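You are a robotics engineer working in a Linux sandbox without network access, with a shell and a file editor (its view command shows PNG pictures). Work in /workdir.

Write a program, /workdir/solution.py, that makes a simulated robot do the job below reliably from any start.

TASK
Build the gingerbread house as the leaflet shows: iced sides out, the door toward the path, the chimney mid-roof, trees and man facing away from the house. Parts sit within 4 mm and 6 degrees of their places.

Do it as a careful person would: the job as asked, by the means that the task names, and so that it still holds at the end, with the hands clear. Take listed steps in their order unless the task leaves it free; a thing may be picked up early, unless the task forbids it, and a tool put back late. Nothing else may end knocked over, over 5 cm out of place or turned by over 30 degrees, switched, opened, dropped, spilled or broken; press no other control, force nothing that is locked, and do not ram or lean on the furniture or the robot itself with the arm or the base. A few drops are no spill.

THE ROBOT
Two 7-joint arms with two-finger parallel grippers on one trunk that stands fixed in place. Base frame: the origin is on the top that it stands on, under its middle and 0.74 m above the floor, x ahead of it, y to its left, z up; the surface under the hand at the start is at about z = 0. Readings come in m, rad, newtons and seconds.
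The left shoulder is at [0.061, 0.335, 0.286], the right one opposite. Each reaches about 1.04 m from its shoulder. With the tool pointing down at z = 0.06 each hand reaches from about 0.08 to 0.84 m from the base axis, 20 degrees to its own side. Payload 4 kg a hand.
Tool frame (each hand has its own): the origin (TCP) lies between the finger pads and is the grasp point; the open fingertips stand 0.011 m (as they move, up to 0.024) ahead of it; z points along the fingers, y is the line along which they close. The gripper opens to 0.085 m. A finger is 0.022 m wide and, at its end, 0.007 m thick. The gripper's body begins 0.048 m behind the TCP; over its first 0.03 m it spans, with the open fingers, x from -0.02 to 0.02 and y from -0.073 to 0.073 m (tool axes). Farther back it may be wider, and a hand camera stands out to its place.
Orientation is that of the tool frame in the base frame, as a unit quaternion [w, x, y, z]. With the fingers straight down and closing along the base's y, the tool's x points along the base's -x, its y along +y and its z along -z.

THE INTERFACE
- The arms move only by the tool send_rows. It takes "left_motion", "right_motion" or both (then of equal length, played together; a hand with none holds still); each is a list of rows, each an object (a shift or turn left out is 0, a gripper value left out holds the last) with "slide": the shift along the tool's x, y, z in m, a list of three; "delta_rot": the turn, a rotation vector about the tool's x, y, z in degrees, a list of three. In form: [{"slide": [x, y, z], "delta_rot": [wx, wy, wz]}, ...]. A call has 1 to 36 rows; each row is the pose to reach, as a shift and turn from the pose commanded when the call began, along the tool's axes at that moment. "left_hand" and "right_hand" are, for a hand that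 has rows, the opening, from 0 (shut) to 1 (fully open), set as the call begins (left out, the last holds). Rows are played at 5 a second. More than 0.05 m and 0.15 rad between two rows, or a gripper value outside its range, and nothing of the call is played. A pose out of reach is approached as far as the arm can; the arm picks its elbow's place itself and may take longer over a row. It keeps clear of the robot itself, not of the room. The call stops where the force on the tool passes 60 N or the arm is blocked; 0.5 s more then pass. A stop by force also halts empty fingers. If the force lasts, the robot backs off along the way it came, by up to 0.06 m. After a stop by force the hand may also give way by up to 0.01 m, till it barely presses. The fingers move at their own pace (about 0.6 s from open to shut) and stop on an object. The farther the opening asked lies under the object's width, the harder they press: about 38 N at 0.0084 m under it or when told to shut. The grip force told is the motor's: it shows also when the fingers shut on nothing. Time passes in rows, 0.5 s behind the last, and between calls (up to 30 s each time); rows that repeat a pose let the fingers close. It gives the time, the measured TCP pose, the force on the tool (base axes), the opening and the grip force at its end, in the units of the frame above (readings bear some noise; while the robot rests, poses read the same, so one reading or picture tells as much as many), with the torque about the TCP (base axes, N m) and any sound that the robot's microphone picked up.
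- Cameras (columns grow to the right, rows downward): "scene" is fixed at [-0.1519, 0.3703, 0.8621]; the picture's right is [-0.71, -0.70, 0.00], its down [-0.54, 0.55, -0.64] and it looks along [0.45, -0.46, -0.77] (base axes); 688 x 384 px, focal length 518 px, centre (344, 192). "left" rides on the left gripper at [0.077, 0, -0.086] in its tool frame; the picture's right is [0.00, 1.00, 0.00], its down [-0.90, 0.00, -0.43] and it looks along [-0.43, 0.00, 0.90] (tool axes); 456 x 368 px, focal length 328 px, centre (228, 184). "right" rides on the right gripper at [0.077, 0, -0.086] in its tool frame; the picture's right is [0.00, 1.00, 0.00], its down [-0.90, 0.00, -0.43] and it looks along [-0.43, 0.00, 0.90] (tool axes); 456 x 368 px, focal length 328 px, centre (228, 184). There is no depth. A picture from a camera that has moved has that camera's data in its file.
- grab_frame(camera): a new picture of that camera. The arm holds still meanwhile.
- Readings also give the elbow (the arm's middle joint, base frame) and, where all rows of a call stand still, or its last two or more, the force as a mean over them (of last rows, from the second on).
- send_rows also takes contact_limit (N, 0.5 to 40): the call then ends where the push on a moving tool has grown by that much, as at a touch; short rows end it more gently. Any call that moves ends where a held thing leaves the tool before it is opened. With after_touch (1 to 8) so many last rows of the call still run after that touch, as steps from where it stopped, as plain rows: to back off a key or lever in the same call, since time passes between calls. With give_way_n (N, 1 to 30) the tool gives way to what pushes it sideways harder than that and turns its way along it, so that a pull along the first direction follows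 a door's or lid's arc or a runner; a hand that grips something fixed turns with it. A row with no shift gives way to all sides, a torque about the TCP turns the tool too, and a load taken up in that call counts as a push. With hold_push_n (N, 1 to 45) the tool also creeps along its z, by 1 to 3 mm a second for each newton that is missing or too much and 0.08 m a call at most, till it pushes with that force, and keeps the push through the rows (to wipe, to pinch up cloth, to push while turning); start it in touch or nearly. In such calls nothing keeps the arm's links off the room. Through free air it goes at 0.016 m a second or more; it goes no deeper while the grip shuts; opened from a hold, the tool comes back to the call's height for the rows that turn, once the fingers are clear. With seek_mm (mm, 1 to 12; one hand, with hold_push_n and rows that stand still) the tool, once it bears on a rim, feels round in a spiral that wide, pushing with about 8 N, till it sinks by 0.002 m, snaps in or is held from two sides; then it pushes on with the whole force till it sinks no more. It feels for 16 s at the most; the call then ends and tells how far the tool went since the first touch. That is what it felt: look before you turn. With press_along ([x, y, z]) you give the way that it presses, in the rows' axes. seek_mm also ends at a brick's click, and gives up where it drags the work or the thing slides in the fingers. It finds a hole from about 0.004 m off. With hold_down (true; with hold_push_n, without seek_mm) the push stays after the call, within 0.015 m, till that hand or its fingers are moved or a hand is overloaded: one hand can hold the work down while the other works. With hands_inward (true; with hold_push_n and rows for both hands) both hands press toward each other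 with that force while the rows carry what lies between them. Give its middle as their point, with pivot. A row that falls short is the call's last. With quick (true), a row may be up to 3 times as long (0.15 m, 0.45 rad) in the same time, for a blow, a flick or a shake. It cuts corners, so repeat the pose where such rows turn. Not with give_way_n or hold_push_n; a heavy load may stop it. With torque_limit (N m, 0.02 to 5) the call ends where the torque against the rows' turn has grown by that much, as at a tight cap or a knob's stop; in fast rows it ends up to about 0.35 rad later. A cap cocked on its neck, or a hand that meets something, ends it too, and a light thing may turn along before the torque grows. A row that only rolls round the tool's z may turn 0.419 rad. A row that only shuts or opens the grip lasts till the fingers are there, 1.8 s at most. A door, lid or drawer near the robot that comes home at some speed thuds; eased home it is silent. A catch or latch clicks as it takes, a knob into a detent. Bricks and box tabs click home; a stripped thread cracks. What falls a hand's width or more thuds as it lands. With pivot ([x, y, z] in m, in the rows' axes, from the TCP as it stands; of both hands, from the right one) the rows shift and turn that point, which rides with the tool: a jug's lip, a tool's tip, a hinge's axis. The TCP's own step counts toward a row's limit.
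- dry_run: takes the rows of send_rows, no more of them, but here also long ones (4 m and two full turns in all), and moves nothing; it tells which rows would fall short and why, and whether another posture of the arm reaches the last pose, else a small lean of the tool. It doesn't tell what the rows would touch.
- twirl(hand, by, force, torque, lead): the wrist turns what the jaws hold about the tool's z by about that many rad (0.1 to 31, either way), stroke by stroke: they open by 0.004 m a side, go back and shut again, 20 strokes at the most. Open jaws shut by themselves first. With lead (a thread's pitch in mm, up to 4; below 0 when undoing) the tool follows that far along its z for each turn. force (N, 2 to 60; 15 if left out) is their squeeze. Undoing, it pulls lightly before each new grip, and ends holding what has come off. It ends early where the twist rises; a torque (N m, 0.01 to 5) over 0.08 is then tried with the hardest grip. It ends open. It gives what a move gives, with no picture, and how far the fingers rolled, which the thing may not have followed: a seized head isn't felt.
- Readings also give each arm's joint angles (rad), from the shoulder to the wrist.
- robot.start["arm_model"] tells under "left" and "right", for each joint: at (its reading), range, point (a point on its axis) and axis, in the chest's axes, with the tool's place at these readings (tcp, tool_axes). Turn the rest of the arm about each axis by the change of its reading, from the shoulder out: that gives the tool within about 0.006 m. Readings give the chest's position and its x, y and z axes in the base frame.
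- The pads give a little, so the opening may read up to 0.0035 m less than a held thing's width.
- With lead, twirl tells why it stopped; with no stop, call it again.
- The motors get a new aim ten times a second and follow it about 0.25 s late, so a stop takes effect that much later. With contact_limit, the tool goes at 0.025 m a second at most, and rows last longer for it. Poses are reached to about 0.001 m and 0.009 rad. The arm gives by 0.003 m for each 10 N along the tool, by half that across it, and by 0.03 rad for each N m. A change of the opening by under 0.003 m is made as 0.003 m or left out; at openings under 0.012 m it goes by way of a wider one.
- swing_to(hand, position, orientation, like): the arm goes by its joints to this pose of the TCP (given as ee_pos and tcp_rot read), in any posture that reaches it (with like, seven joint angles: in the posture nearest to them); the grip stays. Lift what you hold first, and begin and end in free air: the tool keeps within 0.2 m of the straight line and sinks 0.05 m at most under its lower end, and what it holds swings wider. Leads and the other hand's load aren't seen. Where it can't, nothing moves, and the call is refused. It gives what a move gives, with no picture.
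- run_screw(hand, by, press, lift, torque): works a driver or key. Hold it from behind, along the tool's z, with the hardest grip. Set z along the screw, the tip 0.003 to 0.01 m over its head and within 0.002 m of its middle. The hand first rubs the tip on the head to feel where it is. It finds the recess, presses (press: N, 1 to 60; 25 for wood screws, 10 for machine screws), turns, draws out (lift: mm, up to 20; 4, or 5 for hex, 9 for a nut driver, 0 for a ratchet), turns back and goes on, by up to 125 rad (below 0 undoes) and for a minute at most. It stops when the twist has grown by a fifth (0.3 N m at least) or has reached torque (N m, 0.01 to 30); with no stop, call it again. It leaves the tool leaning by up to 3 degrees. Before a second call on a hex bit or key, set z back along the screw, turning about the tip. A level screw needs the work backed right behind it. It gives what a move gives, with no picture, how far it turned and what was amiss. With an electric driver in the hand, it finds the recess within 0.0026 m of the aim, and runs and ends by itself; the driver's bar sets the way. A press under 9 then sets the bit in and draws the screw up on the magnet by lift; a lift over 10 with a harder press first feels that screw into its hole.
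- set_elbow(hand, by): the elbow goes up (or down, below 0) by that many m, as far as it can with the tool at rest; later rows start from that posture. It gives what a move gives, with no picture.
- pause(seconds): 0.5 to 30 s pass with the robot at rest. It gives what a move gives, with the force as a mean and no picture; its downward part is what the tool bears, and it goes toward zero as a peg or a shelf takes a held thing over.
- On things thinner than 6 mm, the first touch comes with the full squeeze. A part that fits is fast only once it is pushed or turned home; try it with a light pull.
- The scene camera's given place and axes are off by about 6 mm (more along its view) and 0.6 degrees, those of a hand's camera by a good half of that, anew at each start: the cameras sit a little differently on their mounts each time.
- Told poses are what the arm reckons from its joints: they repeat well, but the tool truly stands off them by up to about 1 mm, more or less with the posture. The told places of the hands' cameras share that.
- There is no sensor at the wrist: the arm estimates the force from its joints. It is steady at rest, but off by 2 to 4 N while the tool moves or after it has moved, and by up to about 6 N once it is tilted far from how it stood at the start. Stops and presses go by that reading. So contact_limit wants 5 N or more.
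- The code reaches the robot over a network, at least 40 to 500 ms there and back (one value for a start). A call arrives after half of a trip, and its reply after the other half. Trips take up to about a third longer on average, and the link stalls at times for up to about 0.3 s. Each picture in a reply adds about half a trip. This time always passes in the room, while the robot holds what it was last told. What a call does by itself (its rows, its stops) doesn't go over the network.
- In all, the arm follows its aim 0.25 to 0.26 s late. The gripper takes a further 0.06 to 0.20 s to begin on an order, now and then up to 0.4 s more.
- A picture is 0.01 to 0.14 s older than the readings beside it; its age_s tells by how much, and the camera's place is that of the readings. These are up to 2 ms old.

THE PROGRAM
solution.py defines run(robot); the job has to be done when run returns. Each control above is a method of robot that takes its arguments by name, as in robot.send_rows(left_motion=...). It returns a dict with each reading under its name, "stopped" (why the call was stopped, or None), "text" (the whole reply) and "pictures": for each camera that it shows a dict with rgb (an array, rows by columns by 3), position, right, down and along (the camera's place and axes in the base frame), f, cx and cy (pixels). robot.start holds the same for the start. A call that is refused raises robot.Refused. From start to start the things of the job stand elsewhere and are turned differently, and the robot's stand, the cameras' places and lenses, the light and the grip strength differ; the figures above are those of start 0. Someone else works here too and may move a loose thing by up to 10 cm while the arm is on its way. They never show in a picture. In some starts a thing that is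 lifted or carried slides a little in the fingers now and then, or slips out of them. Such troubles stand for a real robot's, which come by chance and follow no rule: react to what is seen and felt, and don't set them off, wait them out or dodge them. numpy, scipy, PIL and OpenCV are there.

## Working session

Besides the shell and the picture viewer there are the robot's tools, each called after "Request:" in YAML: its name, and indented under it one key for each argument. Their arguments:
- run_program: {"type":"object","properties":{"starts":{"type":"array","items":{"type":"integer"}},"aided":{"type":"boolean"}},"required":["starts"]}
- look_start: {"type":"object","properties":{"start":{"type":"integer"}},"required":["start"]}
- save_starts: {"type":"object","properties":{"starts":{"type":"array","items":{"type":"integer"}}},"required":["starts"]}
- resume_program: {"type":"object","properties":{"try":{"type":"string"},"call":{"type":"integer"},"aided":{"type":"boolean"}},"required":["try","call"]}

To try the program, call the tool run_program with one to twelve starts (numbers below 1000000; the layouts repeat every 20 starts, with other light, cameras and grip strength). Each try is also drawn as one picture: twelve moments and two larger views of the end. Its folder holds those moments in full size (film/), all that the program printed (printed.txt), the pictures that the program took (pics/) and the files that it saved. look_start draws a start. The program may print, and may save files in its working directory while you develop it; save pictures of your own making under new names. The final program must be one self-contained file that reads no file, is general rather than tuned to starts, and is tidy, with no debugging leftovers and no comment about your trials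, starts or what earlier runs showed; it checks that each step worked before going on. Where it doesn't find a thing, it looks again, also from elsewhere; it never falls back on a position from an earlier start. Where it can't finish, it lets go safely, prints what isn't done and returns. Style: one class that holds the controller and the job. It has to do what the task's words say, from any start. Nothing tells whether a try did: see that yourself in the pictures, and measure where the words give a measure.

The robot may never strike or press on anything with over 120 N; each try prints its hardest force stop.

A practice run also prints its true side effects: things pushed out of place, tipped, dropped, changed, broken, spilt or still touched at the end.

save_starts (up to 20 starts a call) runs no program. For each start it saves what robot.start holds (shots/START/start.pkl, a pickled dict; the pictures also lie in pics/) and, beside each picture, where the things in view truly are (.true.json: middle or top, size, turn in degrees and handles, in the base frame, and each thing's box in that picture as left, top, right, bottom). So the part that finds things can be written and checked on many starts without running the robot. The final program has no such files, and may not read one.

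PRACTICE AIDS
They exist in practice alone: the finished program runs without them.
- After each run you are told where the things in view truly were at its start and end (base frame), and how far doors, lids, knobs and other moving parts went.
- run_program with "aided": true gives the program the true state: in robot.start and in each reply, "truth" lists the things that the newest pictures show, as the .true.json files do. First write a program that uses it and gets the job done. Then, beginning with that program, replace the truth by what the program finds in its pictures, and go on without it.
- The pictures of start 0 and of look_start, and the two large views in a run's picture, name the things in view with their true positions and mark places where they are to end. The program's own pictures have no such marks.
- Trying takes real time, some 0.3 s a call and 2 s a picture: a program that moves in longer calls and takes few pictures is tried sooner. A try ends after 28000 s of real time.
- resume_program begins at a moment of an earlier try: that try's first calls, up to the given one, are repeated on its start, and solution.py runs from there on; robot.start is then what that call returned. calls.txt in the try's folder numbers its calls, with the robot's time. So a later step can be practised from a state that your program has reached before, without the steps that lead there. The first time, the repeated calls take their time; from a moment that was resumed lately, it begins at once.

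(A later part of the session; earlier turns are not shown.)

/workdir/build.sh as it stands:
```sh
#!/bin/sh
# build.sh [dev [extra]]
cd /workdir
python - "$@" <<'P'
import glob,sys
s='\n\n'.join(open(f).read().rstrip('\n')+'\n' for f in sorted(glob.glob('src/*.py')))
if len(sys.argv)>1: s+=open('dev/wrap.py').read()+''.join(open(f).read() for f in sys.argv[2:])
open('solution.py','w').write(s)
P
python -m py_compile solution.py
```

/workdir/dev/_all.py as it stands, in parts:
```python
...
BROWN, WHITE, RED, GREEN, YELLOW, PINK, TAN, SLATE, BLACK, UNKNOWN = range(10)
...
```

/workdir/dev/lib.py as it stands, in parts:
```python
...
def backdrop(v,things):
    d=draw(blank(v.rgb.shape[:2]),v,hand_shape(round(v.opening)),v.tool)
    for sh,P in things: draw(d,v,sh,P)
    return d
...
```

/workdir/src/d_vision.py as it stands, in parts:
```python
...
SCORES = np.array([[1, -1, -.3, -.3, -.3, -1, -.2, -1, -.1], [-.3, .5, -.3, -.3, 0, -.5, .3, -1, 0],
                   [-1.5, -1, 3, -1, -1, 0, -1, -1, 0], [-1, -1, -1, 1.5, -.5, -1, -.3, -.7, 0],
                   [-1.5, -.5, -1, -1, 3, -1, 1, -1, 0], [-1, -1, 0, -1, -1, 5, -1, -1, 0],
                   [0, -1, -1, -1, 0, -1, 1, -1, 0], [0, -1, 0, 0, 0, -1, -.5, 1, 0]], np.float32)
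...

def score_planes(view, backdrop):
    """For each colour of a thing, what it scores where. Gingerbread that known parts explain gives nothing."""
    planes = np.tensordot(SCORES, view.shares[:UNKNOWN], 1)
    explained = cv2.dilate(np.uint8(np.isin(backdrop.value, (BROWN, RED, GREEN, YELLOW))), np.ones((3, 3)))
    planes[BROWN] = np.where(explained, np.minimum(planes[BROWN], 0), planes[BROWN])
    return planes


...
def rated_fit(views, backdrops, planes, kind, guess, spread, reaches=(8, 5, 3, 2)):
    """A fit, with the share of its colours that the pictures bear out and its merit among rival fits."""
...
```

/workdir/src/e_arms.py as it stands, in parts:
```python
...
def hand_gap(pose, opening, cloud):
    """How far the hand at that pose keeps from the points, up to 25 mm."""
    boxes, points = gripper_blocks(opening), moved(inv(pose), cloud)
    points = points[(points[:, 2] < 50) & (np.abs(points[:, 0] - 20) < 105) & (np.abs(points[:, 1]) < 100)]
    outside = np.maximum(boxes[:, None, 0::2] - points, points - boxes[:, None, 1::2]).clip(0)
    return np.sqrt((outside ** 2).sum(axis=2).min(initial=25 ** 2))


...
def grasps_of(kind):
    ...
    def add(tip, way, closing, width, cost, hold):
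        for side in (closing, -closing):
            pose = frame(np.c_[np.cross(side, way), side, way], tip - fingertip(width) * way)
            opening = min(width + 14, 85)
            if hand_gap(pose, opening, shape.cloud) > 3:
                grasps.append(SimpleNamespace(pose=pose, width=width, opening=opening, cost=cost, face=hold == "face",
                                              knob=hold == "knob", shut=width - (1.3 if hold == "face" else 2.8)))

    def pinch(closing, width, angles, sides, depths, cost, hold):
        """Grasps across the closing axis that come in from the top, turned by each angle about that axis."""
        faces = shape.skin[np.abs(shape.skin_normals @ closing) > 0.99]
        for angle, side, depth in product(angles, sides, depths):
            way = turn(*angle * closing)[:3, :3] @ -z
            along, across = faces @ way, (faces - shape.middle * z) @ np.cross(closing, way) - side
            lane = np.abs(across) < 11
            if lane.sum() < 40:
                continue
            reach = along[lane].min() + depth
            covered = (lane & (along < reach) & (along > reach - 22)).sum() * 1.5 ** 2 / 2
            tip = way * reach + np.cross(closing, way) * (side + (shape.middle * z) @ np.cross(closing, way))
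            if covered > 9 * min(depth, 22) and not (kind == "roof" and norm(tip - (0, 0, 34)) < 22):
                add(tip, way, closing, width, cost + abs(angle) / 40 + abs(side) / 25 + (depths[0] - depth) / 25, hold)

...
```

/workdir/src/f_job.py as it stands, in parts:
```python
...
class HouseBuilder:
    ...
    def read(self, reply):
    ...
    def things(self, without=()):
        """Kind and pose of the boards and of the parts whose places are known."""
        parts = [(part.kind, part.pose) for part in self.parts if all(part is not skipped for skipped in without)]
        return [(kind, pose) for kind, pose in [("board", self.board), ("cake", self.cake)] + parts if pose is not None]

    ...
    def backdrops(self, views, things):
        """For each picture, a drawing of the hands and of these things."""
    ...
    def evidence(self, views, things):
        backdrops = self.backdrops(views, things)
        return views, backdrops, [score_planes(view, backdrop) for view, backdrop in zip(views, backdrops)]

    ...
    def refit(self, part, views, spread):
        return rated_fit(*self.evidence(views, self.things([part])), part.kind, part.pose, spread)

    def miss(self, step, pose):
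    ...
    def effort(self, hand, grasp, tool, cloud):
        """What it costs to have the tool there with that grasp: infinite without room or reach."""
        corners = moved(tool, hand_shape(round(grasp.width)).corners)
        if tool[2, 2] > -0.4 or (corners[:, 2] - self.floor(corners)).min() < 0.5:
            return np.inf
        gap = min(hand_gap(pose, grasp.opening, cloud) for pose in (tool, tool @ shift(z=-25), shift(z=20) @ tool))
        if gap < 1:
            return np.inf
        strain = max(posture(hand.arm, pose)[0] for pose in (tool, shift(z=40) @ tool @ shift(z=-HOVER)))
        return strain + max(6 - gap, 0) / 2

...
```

```bash
cd /workdir && python - <<'E'
p='src/e_arms.py'; s=open(p).read()
s=s.replace('if hand_gap(pose, opening, shape.cloud) > 3:','if hold == "knob" or hand_gap(pose, opening, shape.cloud) > 3:')
s=s.replace('(depths[0] - depth) / 25','(depths[0] - depth) / 15')
open(p,'w').write(s)
p='src/f_job.py'; s=open(p).read()
s=s.replace('return strain + max(6 - gap, 0) / 2','return strain + max(6 - gap, 0) ** 2 / 10')
s=s.replace('''        return rated_fit(*self.evidence(views, self.things([part])), part.kind, part.pose, spread)
''','''        planes = [score_planes(view) for view in views]
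        return rated_fit(views, self.backdrops(views, self.things([part])), planes, part.kind, part.pose, spread)
''')
open(p,'w').write(s)
p='src/d_vision.py'; s=open(p).read()
s=s.replace('''def score_planes(view, backdrop):
    """For each colour of a thing, what it scores where. Gingerbread that known parts explain gives nothing."""
    planes = np.tensordot(SCORES, view.shares[:UNKNOWN], 1)
    explained = cv2.dilate(np.uint8(np.isin(backdrop.value, (BROWN, RED, GREEN, YELLOW))), np.ones((3, 3)))
    planes[BROWN] = np.where(explained, np.minimum(planes[BROWN], 0), planes[BROWN])
    return planes
''','''def score_planes(view, backdrop=None):
    """For each colour of a thing, what it scores where. Gingerbread that the backdrop explains gives nothing."""
    planes = np.tensordot(SCORES, view.shares[:UNKNOWN], 1)
    if backdrop:
        explained = cv2.dilate(np.uint8(np.isin(backdrop.value, (BROWN, RED, GREEN, YELLOW))), np.ones((3, 3)))
        planes[BROWN] = np.where(explained, np.minimum(planes[BROWN], 0), planes[BROWN])
    return planes
''')
open(p,'w').write(s)
E
timeout 550 python -m cProfile -o /tmp/prof dev/fake.py; grep -E "PLAN|>>>|!!!|share" /tmp/fake/log.txt | cut -c1-170; python -c "
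import pstats; pstats.Stats('/tmp/prof').sort_stats('cumtime').print_stats(28)" | cut -c1-130 | tail -32
```

```text
The gingerbread house is built.
[  59.2 c31 cpu65] PLAN wall [215.3 207.3  12.7  -0.5   0.1 -89.3] right grasp [  0.    0.   46.9   0.  180.    0. ] w 5.8 cost 0.00 
[  65.5 c35 cpu66]    refit L13 wall [-1.6  0.4 -0.1  0.3  0.5  0.6] sup 0.95 share 0.64 len 103 ERR [-0.   0.5  0.6] yaw -88.7/None tilt None
[  97.0 c54 cpu69]    refit L19 wall [ 0.7 -0.  -1.6 -0.   0.1  0.1] sup 1.02 share 0.83 len 325 ERR [ 0.1 -0.   0. ] yaw 1.4/None tilt None
[  97.0 c54 cpu69] PLAN wall [275.2 208.8  12.4  -0.2   0.2 -89.3] right grasp [  5.1   0.   50.2 178.5   0.  -23.5] w 5.8 cost 0.38 
[ 101.5 c58 cpu69]    refit L20 wall [ 0.7  0.5  0.7  0.3 -0.4  0.6] sup 0.97 share 0.65 len 125 ERR [ 0.  -1.1  1. ] yaw -88.7/None tilt None
[ 133.9 c76 cpu73]    refit L26 wall [-1.6 -0.1  0.2 -0.2  0.7  0.1] sup 1.00 share 0.87 len 352 ERR [-0.  0. -0.] yaw -178.7/None tilt None
[ 133.9 c76 cpu73] PLAN door gable [339.6 215.5  11.8  -0.5   0.5 -89. ] right grasp [  0.    0.   83.8   0.  180.    0. ] w 5.8 cost 0.00 
[ 138.0 c80 cpu74]    refit L27 door gable [ 0.1  1.   0.4  0.7 -0.   0.4] sup 0.99 share 0.69 len 84 ERR [-0.1  0.   0.2] yaw -88.6/None tilt None
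[ 163.7 c97 cpu77]    refit L33 door gable [ 0.7 -0.3 -2.6 -0.1 -0.1  0.1] sup 1.02 share 0.92 len 281 ERR [-0.1 -0.   0.1] yaw -88.5/None tilt None
[ 163.7 c97 cpu77] PLAN window gable [409.7 217.2  11.9  -0.5   0.5 -88.8] left grasp [  0.    0.   83.8   0.  180.    0. ] w 5.8 cost 0.00 
[ 178.1 c104 cpu78]    refit L34 window gable [0.5 0.8 0.4 0.6 0.1 0.2] sup 0.99 share 0.64 len 84 ERR [-0.1  0.1  0.2] yaw -88.6/None tilt None
[ 210.1 c122 cpu81]    refit L40 window gable [-0.  -0.2  0.1 -0.1  0.1 -0. ] sup 1.02 share 0.88 len 267 ERR [0.2 0.  0.3] yaw 91.3/None tilt None
[ 210.1 c122 cpu82] PLAN roof [ 380.4 -168.1   15.9  -70.5   69.   -68.9] right grasp [  0.  -28.8  34.    0.  127.3 127.3] w 18.6 cost 0.00 
[ 219.9 c127 cpu82]    refit L41 roof [ 0.9  0.8 -0.2  0.5 -0.7  0.8] sup 1.00 share 0.80 len 492 ERR [-0.1 -0.   0. ] yaw -88.7/None tilt None
[ 252.9 c145 cpu87]    refit L47 roof [-0.  -0.3 -0.1  0.   0.   0.1] sup 1.00 share 0.81 len 890 ERR [ 0.  -0.  -0.1] yaw 1.3/None tilt None
[ 252.9 c145 cpu87] PLAN roof [ 281.8 -170.4   15.8  -70.7   69.   -68.8] left grasp [  0.  -28.8  34.    0.  127.3 127.3] w 18.6 cost 0.00 
[ 268.1 c152 cpu88]    refit L48 roof [ 0.5  0.8 -0.6  0.7 -0.5  0.7] sup 0.99 share 0.82 len 489 ERR [-0.1 -0.1 -0.1] yaw -88.7/None tilt None
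[ 295.4 c169 cpu92]    refit L54 roof [-0.  -0.1  0.1 -0.1 -0.   0. ] sup 0.99 share 0.83 len 857 ERR [-0.   0.  -0.1] yaw -178.8/None tilt None
[ 295.4 c169 cpu92] PLAN chimney [ 349.4 -279.    12.5   -0.6    0.7 -148.9] left grasp [  0.    0.   43.2   0.  180.    0. ] w 23.8 cost 0.00 
[ 300.7 c173 cpu93]    refit L55 chimney [0.1 0.1 0.4 0.3 0.3 0.1] sup 0.96 share 0.55 len 60 ERR [0.2 0.3 0.9] yaw -148.8/None tilt None
[ 330.9 c191 cpu96]    refit L61 chimney [-0.3  0.1  0.5  0.3  0.2  0.2] sup 1.01 share 0.55 len 109 ERR [-0.1 -0.2  0.2] yaw -88.9/None tilt None
[ 330.9 c191 cpu97] PLAN tree [ 237.4 -126.7   11.8    0.5   -0.1  -88.8] right grasp [ -4.7   0.   40.7   0.  150.    0. ] w 5.8 cost 0.75 
[ 343.0 c197 cpu97]    refit L62 tree [-1.2 -0.8 -0.1 -0.4 -0.1  1.1] sup 0.97 share 0.69 len 56 ERR [ 0.   0.8 -0.3] yaw -87.7/None tilt None
[ 366.5 c215 cpu100]    refit L69 tree [ 1.9 -0.3  1.  -0.2 -0.3 -0.8] sup 0.99 share 0.70 len 136 ERR [-0. -0. -0.] yaw -89.5/None tilt None
[ 366.5 c215 cpu101] PLAN tree [ 239.1 -261.6   12.8   -0.2    0.4  -89.4] left grasp [  0.    0.   61.8 180.    0.    0. ] w 5.8 cost 0.80 
[ 382.5 c222 cpu101]    refit L70 tree [ 0.1  0.   0.4  0.4 -0.1  0.3] sup 0.97 share 0.71 len 47 ERR [ 0.2 -0.4  1.2] yaw -89.1/None tilt None
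[ 404.5 c238 cpu104]    refit L76 tree [-0.2 -0.4 -0.1 -0.3 -0.1  0.5] sup 0.98 share 0.76 len 123 ERR [ 0.  -0.   0.1] yaw -88.1/None tilt None
[ 404.5 c238 cpu105] PLAN man [ 237.7 -194.2   12.5   -0.6   -0.3  -88.2] left grasp [  9.8   0.   66.5 178.5   0.  -23.5] w 5.8 cost 1.98 
[ 410.8 c242 cpu106]    refit L77 man [ 0.1 -0.3  0.2 -0.2 -0.1  0.3] sup 0.98 share 0.70 len 52 ERR [-0.2 -0.6  0.6] yaw -87.9/None tilt None
[ 432.6 c258 cpu108]    refit L83 man [-1.5  0.3 -0.6  0.4  0.7 -0.3] sup 0.99 share 0.72 len 117 ERR [ 0.1 -0.1  0.1] yaw -89.0/None tilt None
[ 449.1 c266 cpu110]    refit L86 man [ 0.1  0.2  0.2  0.2 -0.1 -0.1] sup 0.97 share 0.69 len 93 ERR [ 0.3 -0.4  0.3] yaw -89.1/None tilt None
[ 449.1 c266 cpu110]    refit L86 tree [-0.  -0.   0.3 -0.2 -0.1 -0.5] sup 0.94 share 0.75 len 112 ERR [ 0.4 -0.1  0.4] yaw -88.7/None tilt None
[ 449.1 c266 cpu110]    refit L86 tree [ 0.1 -0.1  0.4 -0.2  0.1 -0.1] sup 0.93 share 0.72 len 114 ERR [-0.3 -0.5  0.4] yaw -89.7/None tilt None
[ 449.1 c266 cpu110]    refit L86 chimney [ 0.3 -0.1 -0.3  0.2  0.6  0.1] sup 0.94 share 0.53 len 204 ERR [-0.   0.1 -0.1] yaw -88.8/None tilt None
[ 455.1 c268 cpu111] >>> The gingerbread house is built.

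   ncalls  tottime  percall  cumtime  percall filename:lineno(function)
    378/1    0.003    0.000   94.036   94.036 {built-in method builtins.exec}
        1    0.000    0.000   94.036   94.036 dev/fake.py:1(<module>)
        1    0.001    0.001   93.633   93.633 /workdir/dev/_all.py:1438(run)
        1    0.000    0.000   93.623   93.623 /workdir/dev/_all.py:1320(build)
  398/382    0.003    0.000   67.822    0.178 /workdir/dev/_all.py:1394(g)
        1    0.000    0.000   54.142   54.142 /workdir/dev/_all.py:1399(g)
        1    0.000    0.000   54.141   54.141 /workdir/dev/_all.py:1067(survey)
        1    0.003    0.003   45.434   45.434 /workdir/dev/_all.py:1059(take_stock)
       10    0.000    0.000   37.753    3.775 /workdir/dev/_all.py:1297(carry_out)
        1    0.003    0.003   34.964   34.964 /workdir/dev/_all.py:1029(search_parts)
    12583   15.951    0.001   29.272    0.002 /workdir/dev/_all.py:302(draw)
      526    0.007    0.000   27.541    0.052 /workdir/dev/_all.py:1408(fit)
      526    0.540    0.001   27.535    0.052 /workdir/dev/_all.py:446(fit)
9088/3754    0.007    0.000   26.295    0.007 {built-in method builtins.max}
      385    5.597    0.015   25.868    0.067 /workdir/dev/_all.py:503(agreement)
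       12    0.094    0.008   25.425    2.119 /workdir/dev/_all.py:540(seek)
      180    0.057    0.000   25.288    0.140 /workdir/dev/_all.py:548(rated)
     7105    2.201    0.000   22.501    0.003 /workdir/dev/_all.py:396(match_edges)
      164    0.004    0.000   18.438    0.112 /workdir/dev/_all.py:595(rated_fit)
       30    0.000    0.000   17.637    0.588 /workdir/dev/_all.py:604(best_fit)
      200    0.000    0.000   17.629    0.088 /workdir/dev/_all.py:608(<genexpr>)
       10    0.001    0.000   16.375    1.638 /workdir/dev/_all.py:1242(set_in)
      268    0.004    0.000   13.980    0.052 /workdir/dev/_all.py:1371(g)
  3377334   12.602    0.000   12.602    0.000 {method 'reduce' of 'numpy.ufunc' objects}
        1    0.003    0.003   10.465   10.465 /workdir/dev/_all.py:1046(tell_apart)
      121    0.014    0.000   10.192    0.084 /workdir/dev/_all.py:922(backdrops)
   754955    9.209    0.000    9.209    0.000 /workdir/dev/_all.py:278(project)
      181    0.068    0.000    8.931    0.049 dev/fake.py:24(send_rows)
```

```bash
cd /workdir && ./build.sh dev && wc -l src/*.py
```

```text
   79 src/a_geometry.py
  195 src/b_shapes.py
   86 src/c_render.py
  269 src/d_vision.py
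  115 src/e_arms.py
  616 src/f_job.py
 1360 total
```

Request:
run_program:
  starts: [31,32,33,34,38,42]
  aided: true

```text
start 31: the program ran to its end; ended at 1198 s after 489 calls; force stops 0; side effects: none; picture: runs/016_start31/film.png
truly, at the start (base frame, m): cake board middle [0.271, 0.037, 0.022], turned -89.0 degrees; gingerbread wall middle [0.178, 0.226, 0.044], turned -89.0 degrees; gingerbread wall middle [0.238, 0.227, 0.044], turned -89.0 degrees; gingerbread door gable middle [0.303, 0.233, 0.062], turned -89.0 degrees; gingerbread window gable middle [0.373, 0.234, 0.062], turned -89.0 degrees; gingerbread roof middle [0.278, -0.153, 0.023], turned -89.0 degrees; gingerbread roof middle [0.378, -0.151, 0.023], turned -89.0 degrees; gingerbread chimney middle [0.237, -0.254, 0.033], turned -23.0 degrees; gingerbread tree middle [0.198, -0.109, 0.045], turned -89.0 degrees; gingerbread man middle [0.2, -0.176, 0.042], turned -89.0 degrees; gingerbread tree middle [0.201, -0.244, 0.045], turned -89.0 degrees; leaflet middle [0.55, -0.175, 0.133], turned -90.0 degrees; yellow t-shirt middle [0.574, 0.186, 0.035], its own corners (two of the hem, then the upper outer ends) [[0.598, 0.126, 0.001], [0.551, 0.177, 0.001], [0.585, 0.292, 0.001], [0.613, 0.211, 0.001]], the middle of its top edge [0.595, 0.202, 0.077], 17% lying open; parts board middle [0.276, 0.037, 0.011], turned -89.0 degrees
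truly, at the end (base frame, m): cake board middle [0.271, 0.037, 0.022], turned -89.0 degrees; gingerbread wall middle [0.302, 0.0, 0.054], turned 1.0 degrees; gingerbread wall middle [0.3, 0.076, 0.054], turned -179.0 degrees; gingerbread door gable middle [0.262, 0.038, 0.072], turned -89.0 degrees; gingerbread window gable middle [0.341, 0.039, 0.072], turned 91.0 degrees; gingerbread roof middle [0.301, 0.003, 0.107], turned 1.0 degrees; gingerbread roof middle [0.302, 0.074, 0.107], turned -179.0 degrees; gingerbread chimney middle [0.301, 0.039, 0.138], turned -89.0 degrees; gingerbread tree middle [0.218, 0.108, 0.055], turned -89.0 degrees; gingerbread man middle [0.19, 0.005, 0.052], turned -89.0 degrees; gingerbread tree middle [0.201, -0.244, 0.045], turned -89.0 degrees
Looking again: the roof has moved in the fingers so that it cannot be set in.
Looking again: the left hand did not get where it was sent.
Looking again: the left hand did not get where it was sent.
Looking again: the left hand did not get where it was sent.
Looking again: the left hand did not get where it was sent.
Looking again: the left hand did not get where it was sent.
Not in place: tree.

start 32: the program ran to its end; ended at 1304 s after 570 calls; force stops 0; side effects: none; picture: runs/016_start32/film.png
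truly, at the start (base frame, m): cake board middle [0.32, -0.045, 0.022], turned -89.0 degrees; gingerbread wall middle [0.228, 0.144, 0.044], turned -89.0 degrees; gingerbread wall middle [0.288, 0.145, 0.044], turned -89.0 degrees; gingerbread door gable middle [0.353, 0.151, 0.062], turned -89.0 degrees; gingerbread window gable middle [0.423, 0.152, 0.062], turned -89.0 degrees; gingerbread roof middle [0.327, -0.235, 0.023], turned -89.0 degrees; gingerbread roof middle [0.427, -0.233, 0.023], turned -89.0 degrees; gingerbread chimney middle [0.326, -0.326, 0.033], turned -55.0 degrees; gingerbread tree middle [0.247, -0.191, 0.045], turned -89.0 degrees; gingerbread man middle [0.248, -0.258, 0.042], turned -89.0 degrees; gingerbread tree middle [0.249, -0.326, 0.045], turned -89.0 degrees; yellow t-shirt middle [0.624, 0.136, 0.035], its own corners (two of the hem, then the upper outer ends) [[0.648, 0.076, 0.001], [0.601, 0.127, 0.001], [0.635, 0.242, 0.001], [0.663, 0.16, 0.001]], the middle of its top edge [0.645, 0.152, 0.077], 17% lying open; leaflet middle [0.604, -0.191, 0.133], turned -90.0 degrees; parts board middle [0.325, -0.045, 0.011], turned -89.0 degrees
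truly, at the end (base frame, m): cake board middle [0.32, -0.045, 0.022], turned -89.0 degrees; gingerbread wall middle [0.351, -0.083, 0.054], turned 1.0 degrees; gingerbread door gable middle [0.31, -0.046, 0.072], turned -89.0 degrees; gingerbread roof middle [0.35, -0.009, 0.107], turned -179.0 degrees; gingerbread roof middle [0.352, -0.081, 0.107], turned 1.0 degrees; gingerbread tree middle [0.268, 0.027, 0.055], turned -89.0 degrees; gingerbread man middle [0.248, -0.258, 0.042], turned -89.0 degrees; gingerbread tree middle [0.249, -0.326, 0.045], turned -89.0 degrees
Looking again: the left hand did not get where it was sent.
Looking again: the left hand did not get where it was sent.
Looking again: the left hand did not get where it was sent.
Looking again: the left hand did not get where it was sent.
Looking again: the left hand did not get where it was sent.
Looking again: there is no way to take hold of the man.
Looking again: there is no way to take hold of the man.
Looking again: there is no way to take hold of the man.
Looking again: there is no way to take hold of the man.
Looking again: there is no way to take hold of the man.
Not in place: tree, man.

start 33: the program ran to its end; ended at 1210 s after 499 calls; force stops 0; side effects: none; picture: runs/016_start33/film.png
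truly, at the start (base frame, m): cake board middle [0.321, 0.018, 0.022], turned -88.0 degrees; gingerbread wall middle [0.225, 0.205, 0.044], turned -88.0 degrees; gingerbread wall middle [0.285, 0.207, 0.044], turned -88.0 degrees; gingerbread door gable middle [0.35, 0.214, 0.062], turned -88.0 degrees; gingerbread window gable middle [0.42, 0.216, 0.062], turned -88.0 degrees; gingerbread roof middle [0.334, -0.163, 0.023], turned 80.0 degrees; gingerbread roof middle [0.431, -0.169, 0.023], turned -88.0 degrees; gingerbread chimney middle [0.411, -0.299, 0.033], turned -123.0 degrees; gingerbread man middle [0.253, -0.196, 0.042], turned -88.0 degrees; gingerbread tree middle [0.255, -0.264, 0.045], turned -88.0 degrees; leaflet middle [0.6, -0.175, 0.133], turned -90.0 degrees; yellow t-shirt middle [0.624, 0.186, 0.035], its own corners (two of the hem, then the upper outer ends) [[0.648, 0.126, 0.001], [0.601, 0.177, 0.001], [0.635, 0.292, 0.001], [0.663, 0.21, 0.001]], the middle of its top edge [0.645, 0.202, 0.077], 17% lying open; parts board middle [0.326, 0.018, 0.011], turned -88.0 degrees
truly, at the end (base frame, m): cake board middle [0.321, 0.018, 0.022], turned -88.0 degrees; gingerbread wall middle [0.352, -0.019, 0.054], turned 1.0 degrees; gingerbread wall middle [0.35, 0.057, 0.054], turned -179.0 degrees; gingerbread door gable middle [0.311, 0.018, 0.072], turned -88.0 degrees; gingerbread window gable middle [0.391, 0.02, 0.072], turned 92.0 degrees; gingerbread roof middle [0.351, 0.055, 0.107], turned -179.0 degrees; gingerbread roof middle [0.353, -0.016, 0.107], turned 1.0 degrees; gingerbread chimney middle [0.352, 0.019, 0.138], turned 91.0 degrees; gingerbread tree middle [0.267, 0.09, 0.055], turned -88.0 degrees; gingerbread man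 middle [0.254, -0.211, 0.033], turned -88.0 degrees; gingerbread tree middle [0.271, -0.054, 0.055], turned -89.0 degrees
Looking again: the man has moved in the fingers so that it cannot be set in.
Looking again: the man has moved in the fingers so that it cannot be set in.
Looking again: the man does not go into its place.
Looking again: there is no way to take hold of the man.
Looking again: there is no way to take hold of the man.
Not in place: man.

start 34: the program ran to its end; ended at 2473 s after 817 calls; force stops 0; side effects: none; picture: runs/016_start34/film.png
truly, at the start (base frame, m): cake board middle [0.316, 0.021, 0.022], turned -93.0 degrees; gingerbread wall middle [0.235, 0.215, 0.044], turned -93.0 degrees; gingerbread wall middle [0.295, 0.212, 0.044], turned -93.0 degrees; gingerbread door gable middle [0.361, 0.213, 0.062], turned -93.0 degrees; gingerbread window gable middle [0.43, 0.21, 0.062], turned -93.0 degrees; gingerbread roof middle [0.31, -0.169, 0.023], turned -93.0 degrees; gingerbread roof middle [0.41, -0.175, 0.023], turned -93.0 degrees; gingerbread chimney middle [0.42, -0.341, 0.015], turned -100.0 degrees; gingerbread tree middle [0.233, -0.12, 0.045], turned -93.0 degrees; gingerbread man middle [0.23, -0.187, 0.042], turned -93.0 degrees; gingerbread tree middle [0.227, -0.255, 0.045], turned -93.0 degrees; leaflet middle [0.6, -0.175, 0.133], turned -90.0 degrees; yellow t-shirt middle [0.624, 0.186, 0.035], its own corners (two of the hem, then the upper outer ends) [[0.648, 0.126, 0.001], [0.601, 0.177, 0.001], [0.635, 0.292, 0.001], [0.663, 0.211, 0.001]], the middle of its top edge [0.645, 0.202, 0.077], 17% lying open; parts board middle [0.321, 0.02, 0.011], turned -93.0 degrees
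truly, at the end (base frame, m): cake board middle [0.316, 0.02, 0.022], turned -93.0 degrees; gingerbread wall middle [0.344, -0.019, 0.054], turned -3.0 degrees; gingerbread wall middle [0.347, 0.057, 0.054], turned 177.0 degrees; gingerbread door gable middle [0.305, 0.021, 0.072], turned -93.0 degrees; gingerbread window gable middle [0.385, 0.017, 0.072], turned 87.0 degrees; gingerbread roof middle [0.348, 0.055, 0.107], turned 177.0 degrees; gingerbread roof middle [0.344, -0.016, 0.107], turned -3.0 degrees; gingerbread chimney middle [0.42, -0.341, 0.015], turned -100.0 degrees; gingerbread tree middle [0.261, -0.049, 0.055], turned -93.0 degrees; gingerbread man middle [0.23, -0.187, 0.042], turned -93.0 degrees; gingerbread tree middle [0.227, -0.255, 0.045], turned -93.0 degrees
Looking again: the tree has moved in the fingers so that it cannot be set in.
Looking again: the tree has moved in the fingers so that it cannot be set in.
Looking again: the tree is not where it was.
Looking again: the tree has moved in the fingers so that it cannot be set in.
Looking again: the tree has moved in the fingers so that it cannot be set in.
Looking again: the tree has moved in the fingers so that it cannot be set in.
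Looking again: the tree has moved in the fingers so that it cannot be set in.
Not in place: chimney, tree, man.

start 38: the program ran to its end; ended at 645 s after 287 calls; force stops 0; side effects: none; picture: runs/016_start38/film.png
truly, at the start (base frame, m): cake board middle [0.283, 0.037, 0.022], turned -94.0 degrees; gingerbread wall middle [0.296, 0.215, 0.044], turned -89.0 degrees; gingerbread door gable middle [0.361, 0.221, 0.062], turned -89.0 degrees; gingerbread window gable middle [0.431, 0.223, 0.062], turned -89.0 degrees; gingerbread roof middle [0.336, -0.164, 0.023], turned -89.0 degrees; gingerbread roof middle [0.436, -0.162, 0.023], turned -89.0 degrees; gingerbread chimney middle [0.307, -0.259, 0.033], turned -51.0 degrees; gingerbread tree middle [0.257, -0.12, 0.045], turned -89.0 degrees; gingerbread man middle [0.258, -0.187, 0.042], turned -89.0 degrees; gingerbread tree middle [0.259, -0.255, 0.045], turned -89.0 degrees; leaflet middle [0.6, -0.175, 0.133], turned -90.0 degrees; yellow t-shirt middle [0.624, 0.186, 0.035], its own corners (two of the hem, then the upper outer ends) [[0.648, 0.126, 0.001], [0.601, 0.177, 0.001], [0.635, 0.292, 0.001], [0.663, 0.21, 0.001]], the middle of its top edge [0.645, 0.202, 0.077], 17% lying open; parts board middle [0.334, 0.026, 0.011], turned -89.0 degrees
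truly, at the end (base frame, m): cake board middle [0.283, 0.037, 0.022], turned -94.0 degrees; gingerbread wall middle [0.311, -0.003, 0.054], turned -3.0 degrees; gingerbread wall middle [0.316, 0.073, 0.054], turned 177.0 degrees; gingerbread door gable middle [0.273, 0.038, 0.072], turned -94.0 degrees; gingerbread window gable middle [0.354, 0.033, 0.072], turned 86.0 degrees; gingerbread roof middle [0.316, 0.071, 0.107], turned 176.0 degrees; gingerbread roof middle [0.312, 0.0, 0.107], turned -4.0 degrees; gingerbread chimney middle [0.313, 0.035, 0.138], turned -94.0 degrees; gingerbread tree middle [0.236, 0.112, 0.055], turned -93.0 degrees; gingerbread man middle [0.199, 0.012, 0.052], turned -93.0 degrees; gingerbread tree middle [0.227, -0.032, 0.055], turned -94.0 degrees
The gingerbread house is built.

start 42: the program ran to its end; ended at 912 s after 358 calls; force stops 0; side effects: none; picture: runs/016_start42/film.png
truly, at the start (base frame, m): cake board middle [0.335, 0.015, 0.022], turned 178.0 degrees; gingerbread wall middle [0.233, 0.214, 0.044], turned -91.0 degrees; gingerbread wall middle [0.293, 0.213, 0.044], turned -91.0 degrees; gingerbread door gable middle [0.358, 0.218, 0.062], turned -91.0 degrees; gingerbread window gable middle [0.428, 0.217, 0.062], turned -91.0 degrees; gingerbread roof middle [0.323, -0.167, 0.023], turned -91.0 degrees; gingerbread roof middle [0.423, -0.168, 0.023], turned -91.0 degrees; gingerbread tree middle [0.245, -0.121, 0.045], turned -91.0 degrees; gingerbread man middle [0.244, -0.188, 0.042], turned -91.0 degrees; gingerbread tree middle [0.243, -0.256, 0.045], turned -91.0 degrees; leaflet middle [0.6, -0.175, 0.133], turned -90.0 degrees; yellow t-shirt middle [0.624,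 0.186, 0.035], its own corners (two of the hem, then the upper outer ends) [[0.648, 0.126, 0.001], [0.601, 0.177, 0.001], [0.635, 0.292, 0.001], [0.663, 0.21, 0.001]], the middle of its top edge [0.645, 0.202, 0.077], 17% lying open; parts board middle [0.326, 0.023, 0.011], turned -91.0 degrees
truly, at the end (base frame, m): cake board middle [0.335, 0.015, 0.022], turned 178.0 degrees; gingerbread wall middle [0.296, -0.014, 0.054], turned -93.0 degrees; gingerbread wall middle [0.372, -0.016, 0.054], turned 87.0 degrees; gingerbread door gable middle [0.336, 0.025, 0.072], turned 178.0 degrees; gingerbread window gable middle [0.333, -0.055, 0.072], turned -2.0 degrees; gingerbread roof middle [0.37, -0.016, 0.107], turned 88.0 degrees; gingerbread roof middle [0.299, -0.014, 0.107], turned -92.0 degrees; gingerbread chimney middle [0.286, -0.302, 0.033], turned 169.0 degrees; gingerbread tree middle [0.409, 0.064, 0.055], turned 178.0 degrees; gingerbread man middle [0.309, 0.098, 0.052], turned 178.0 degrees; gingerbread tree middle [0.266, 0.07, 0.055], turned 177.0 degrees
Not in place: chimney.
```

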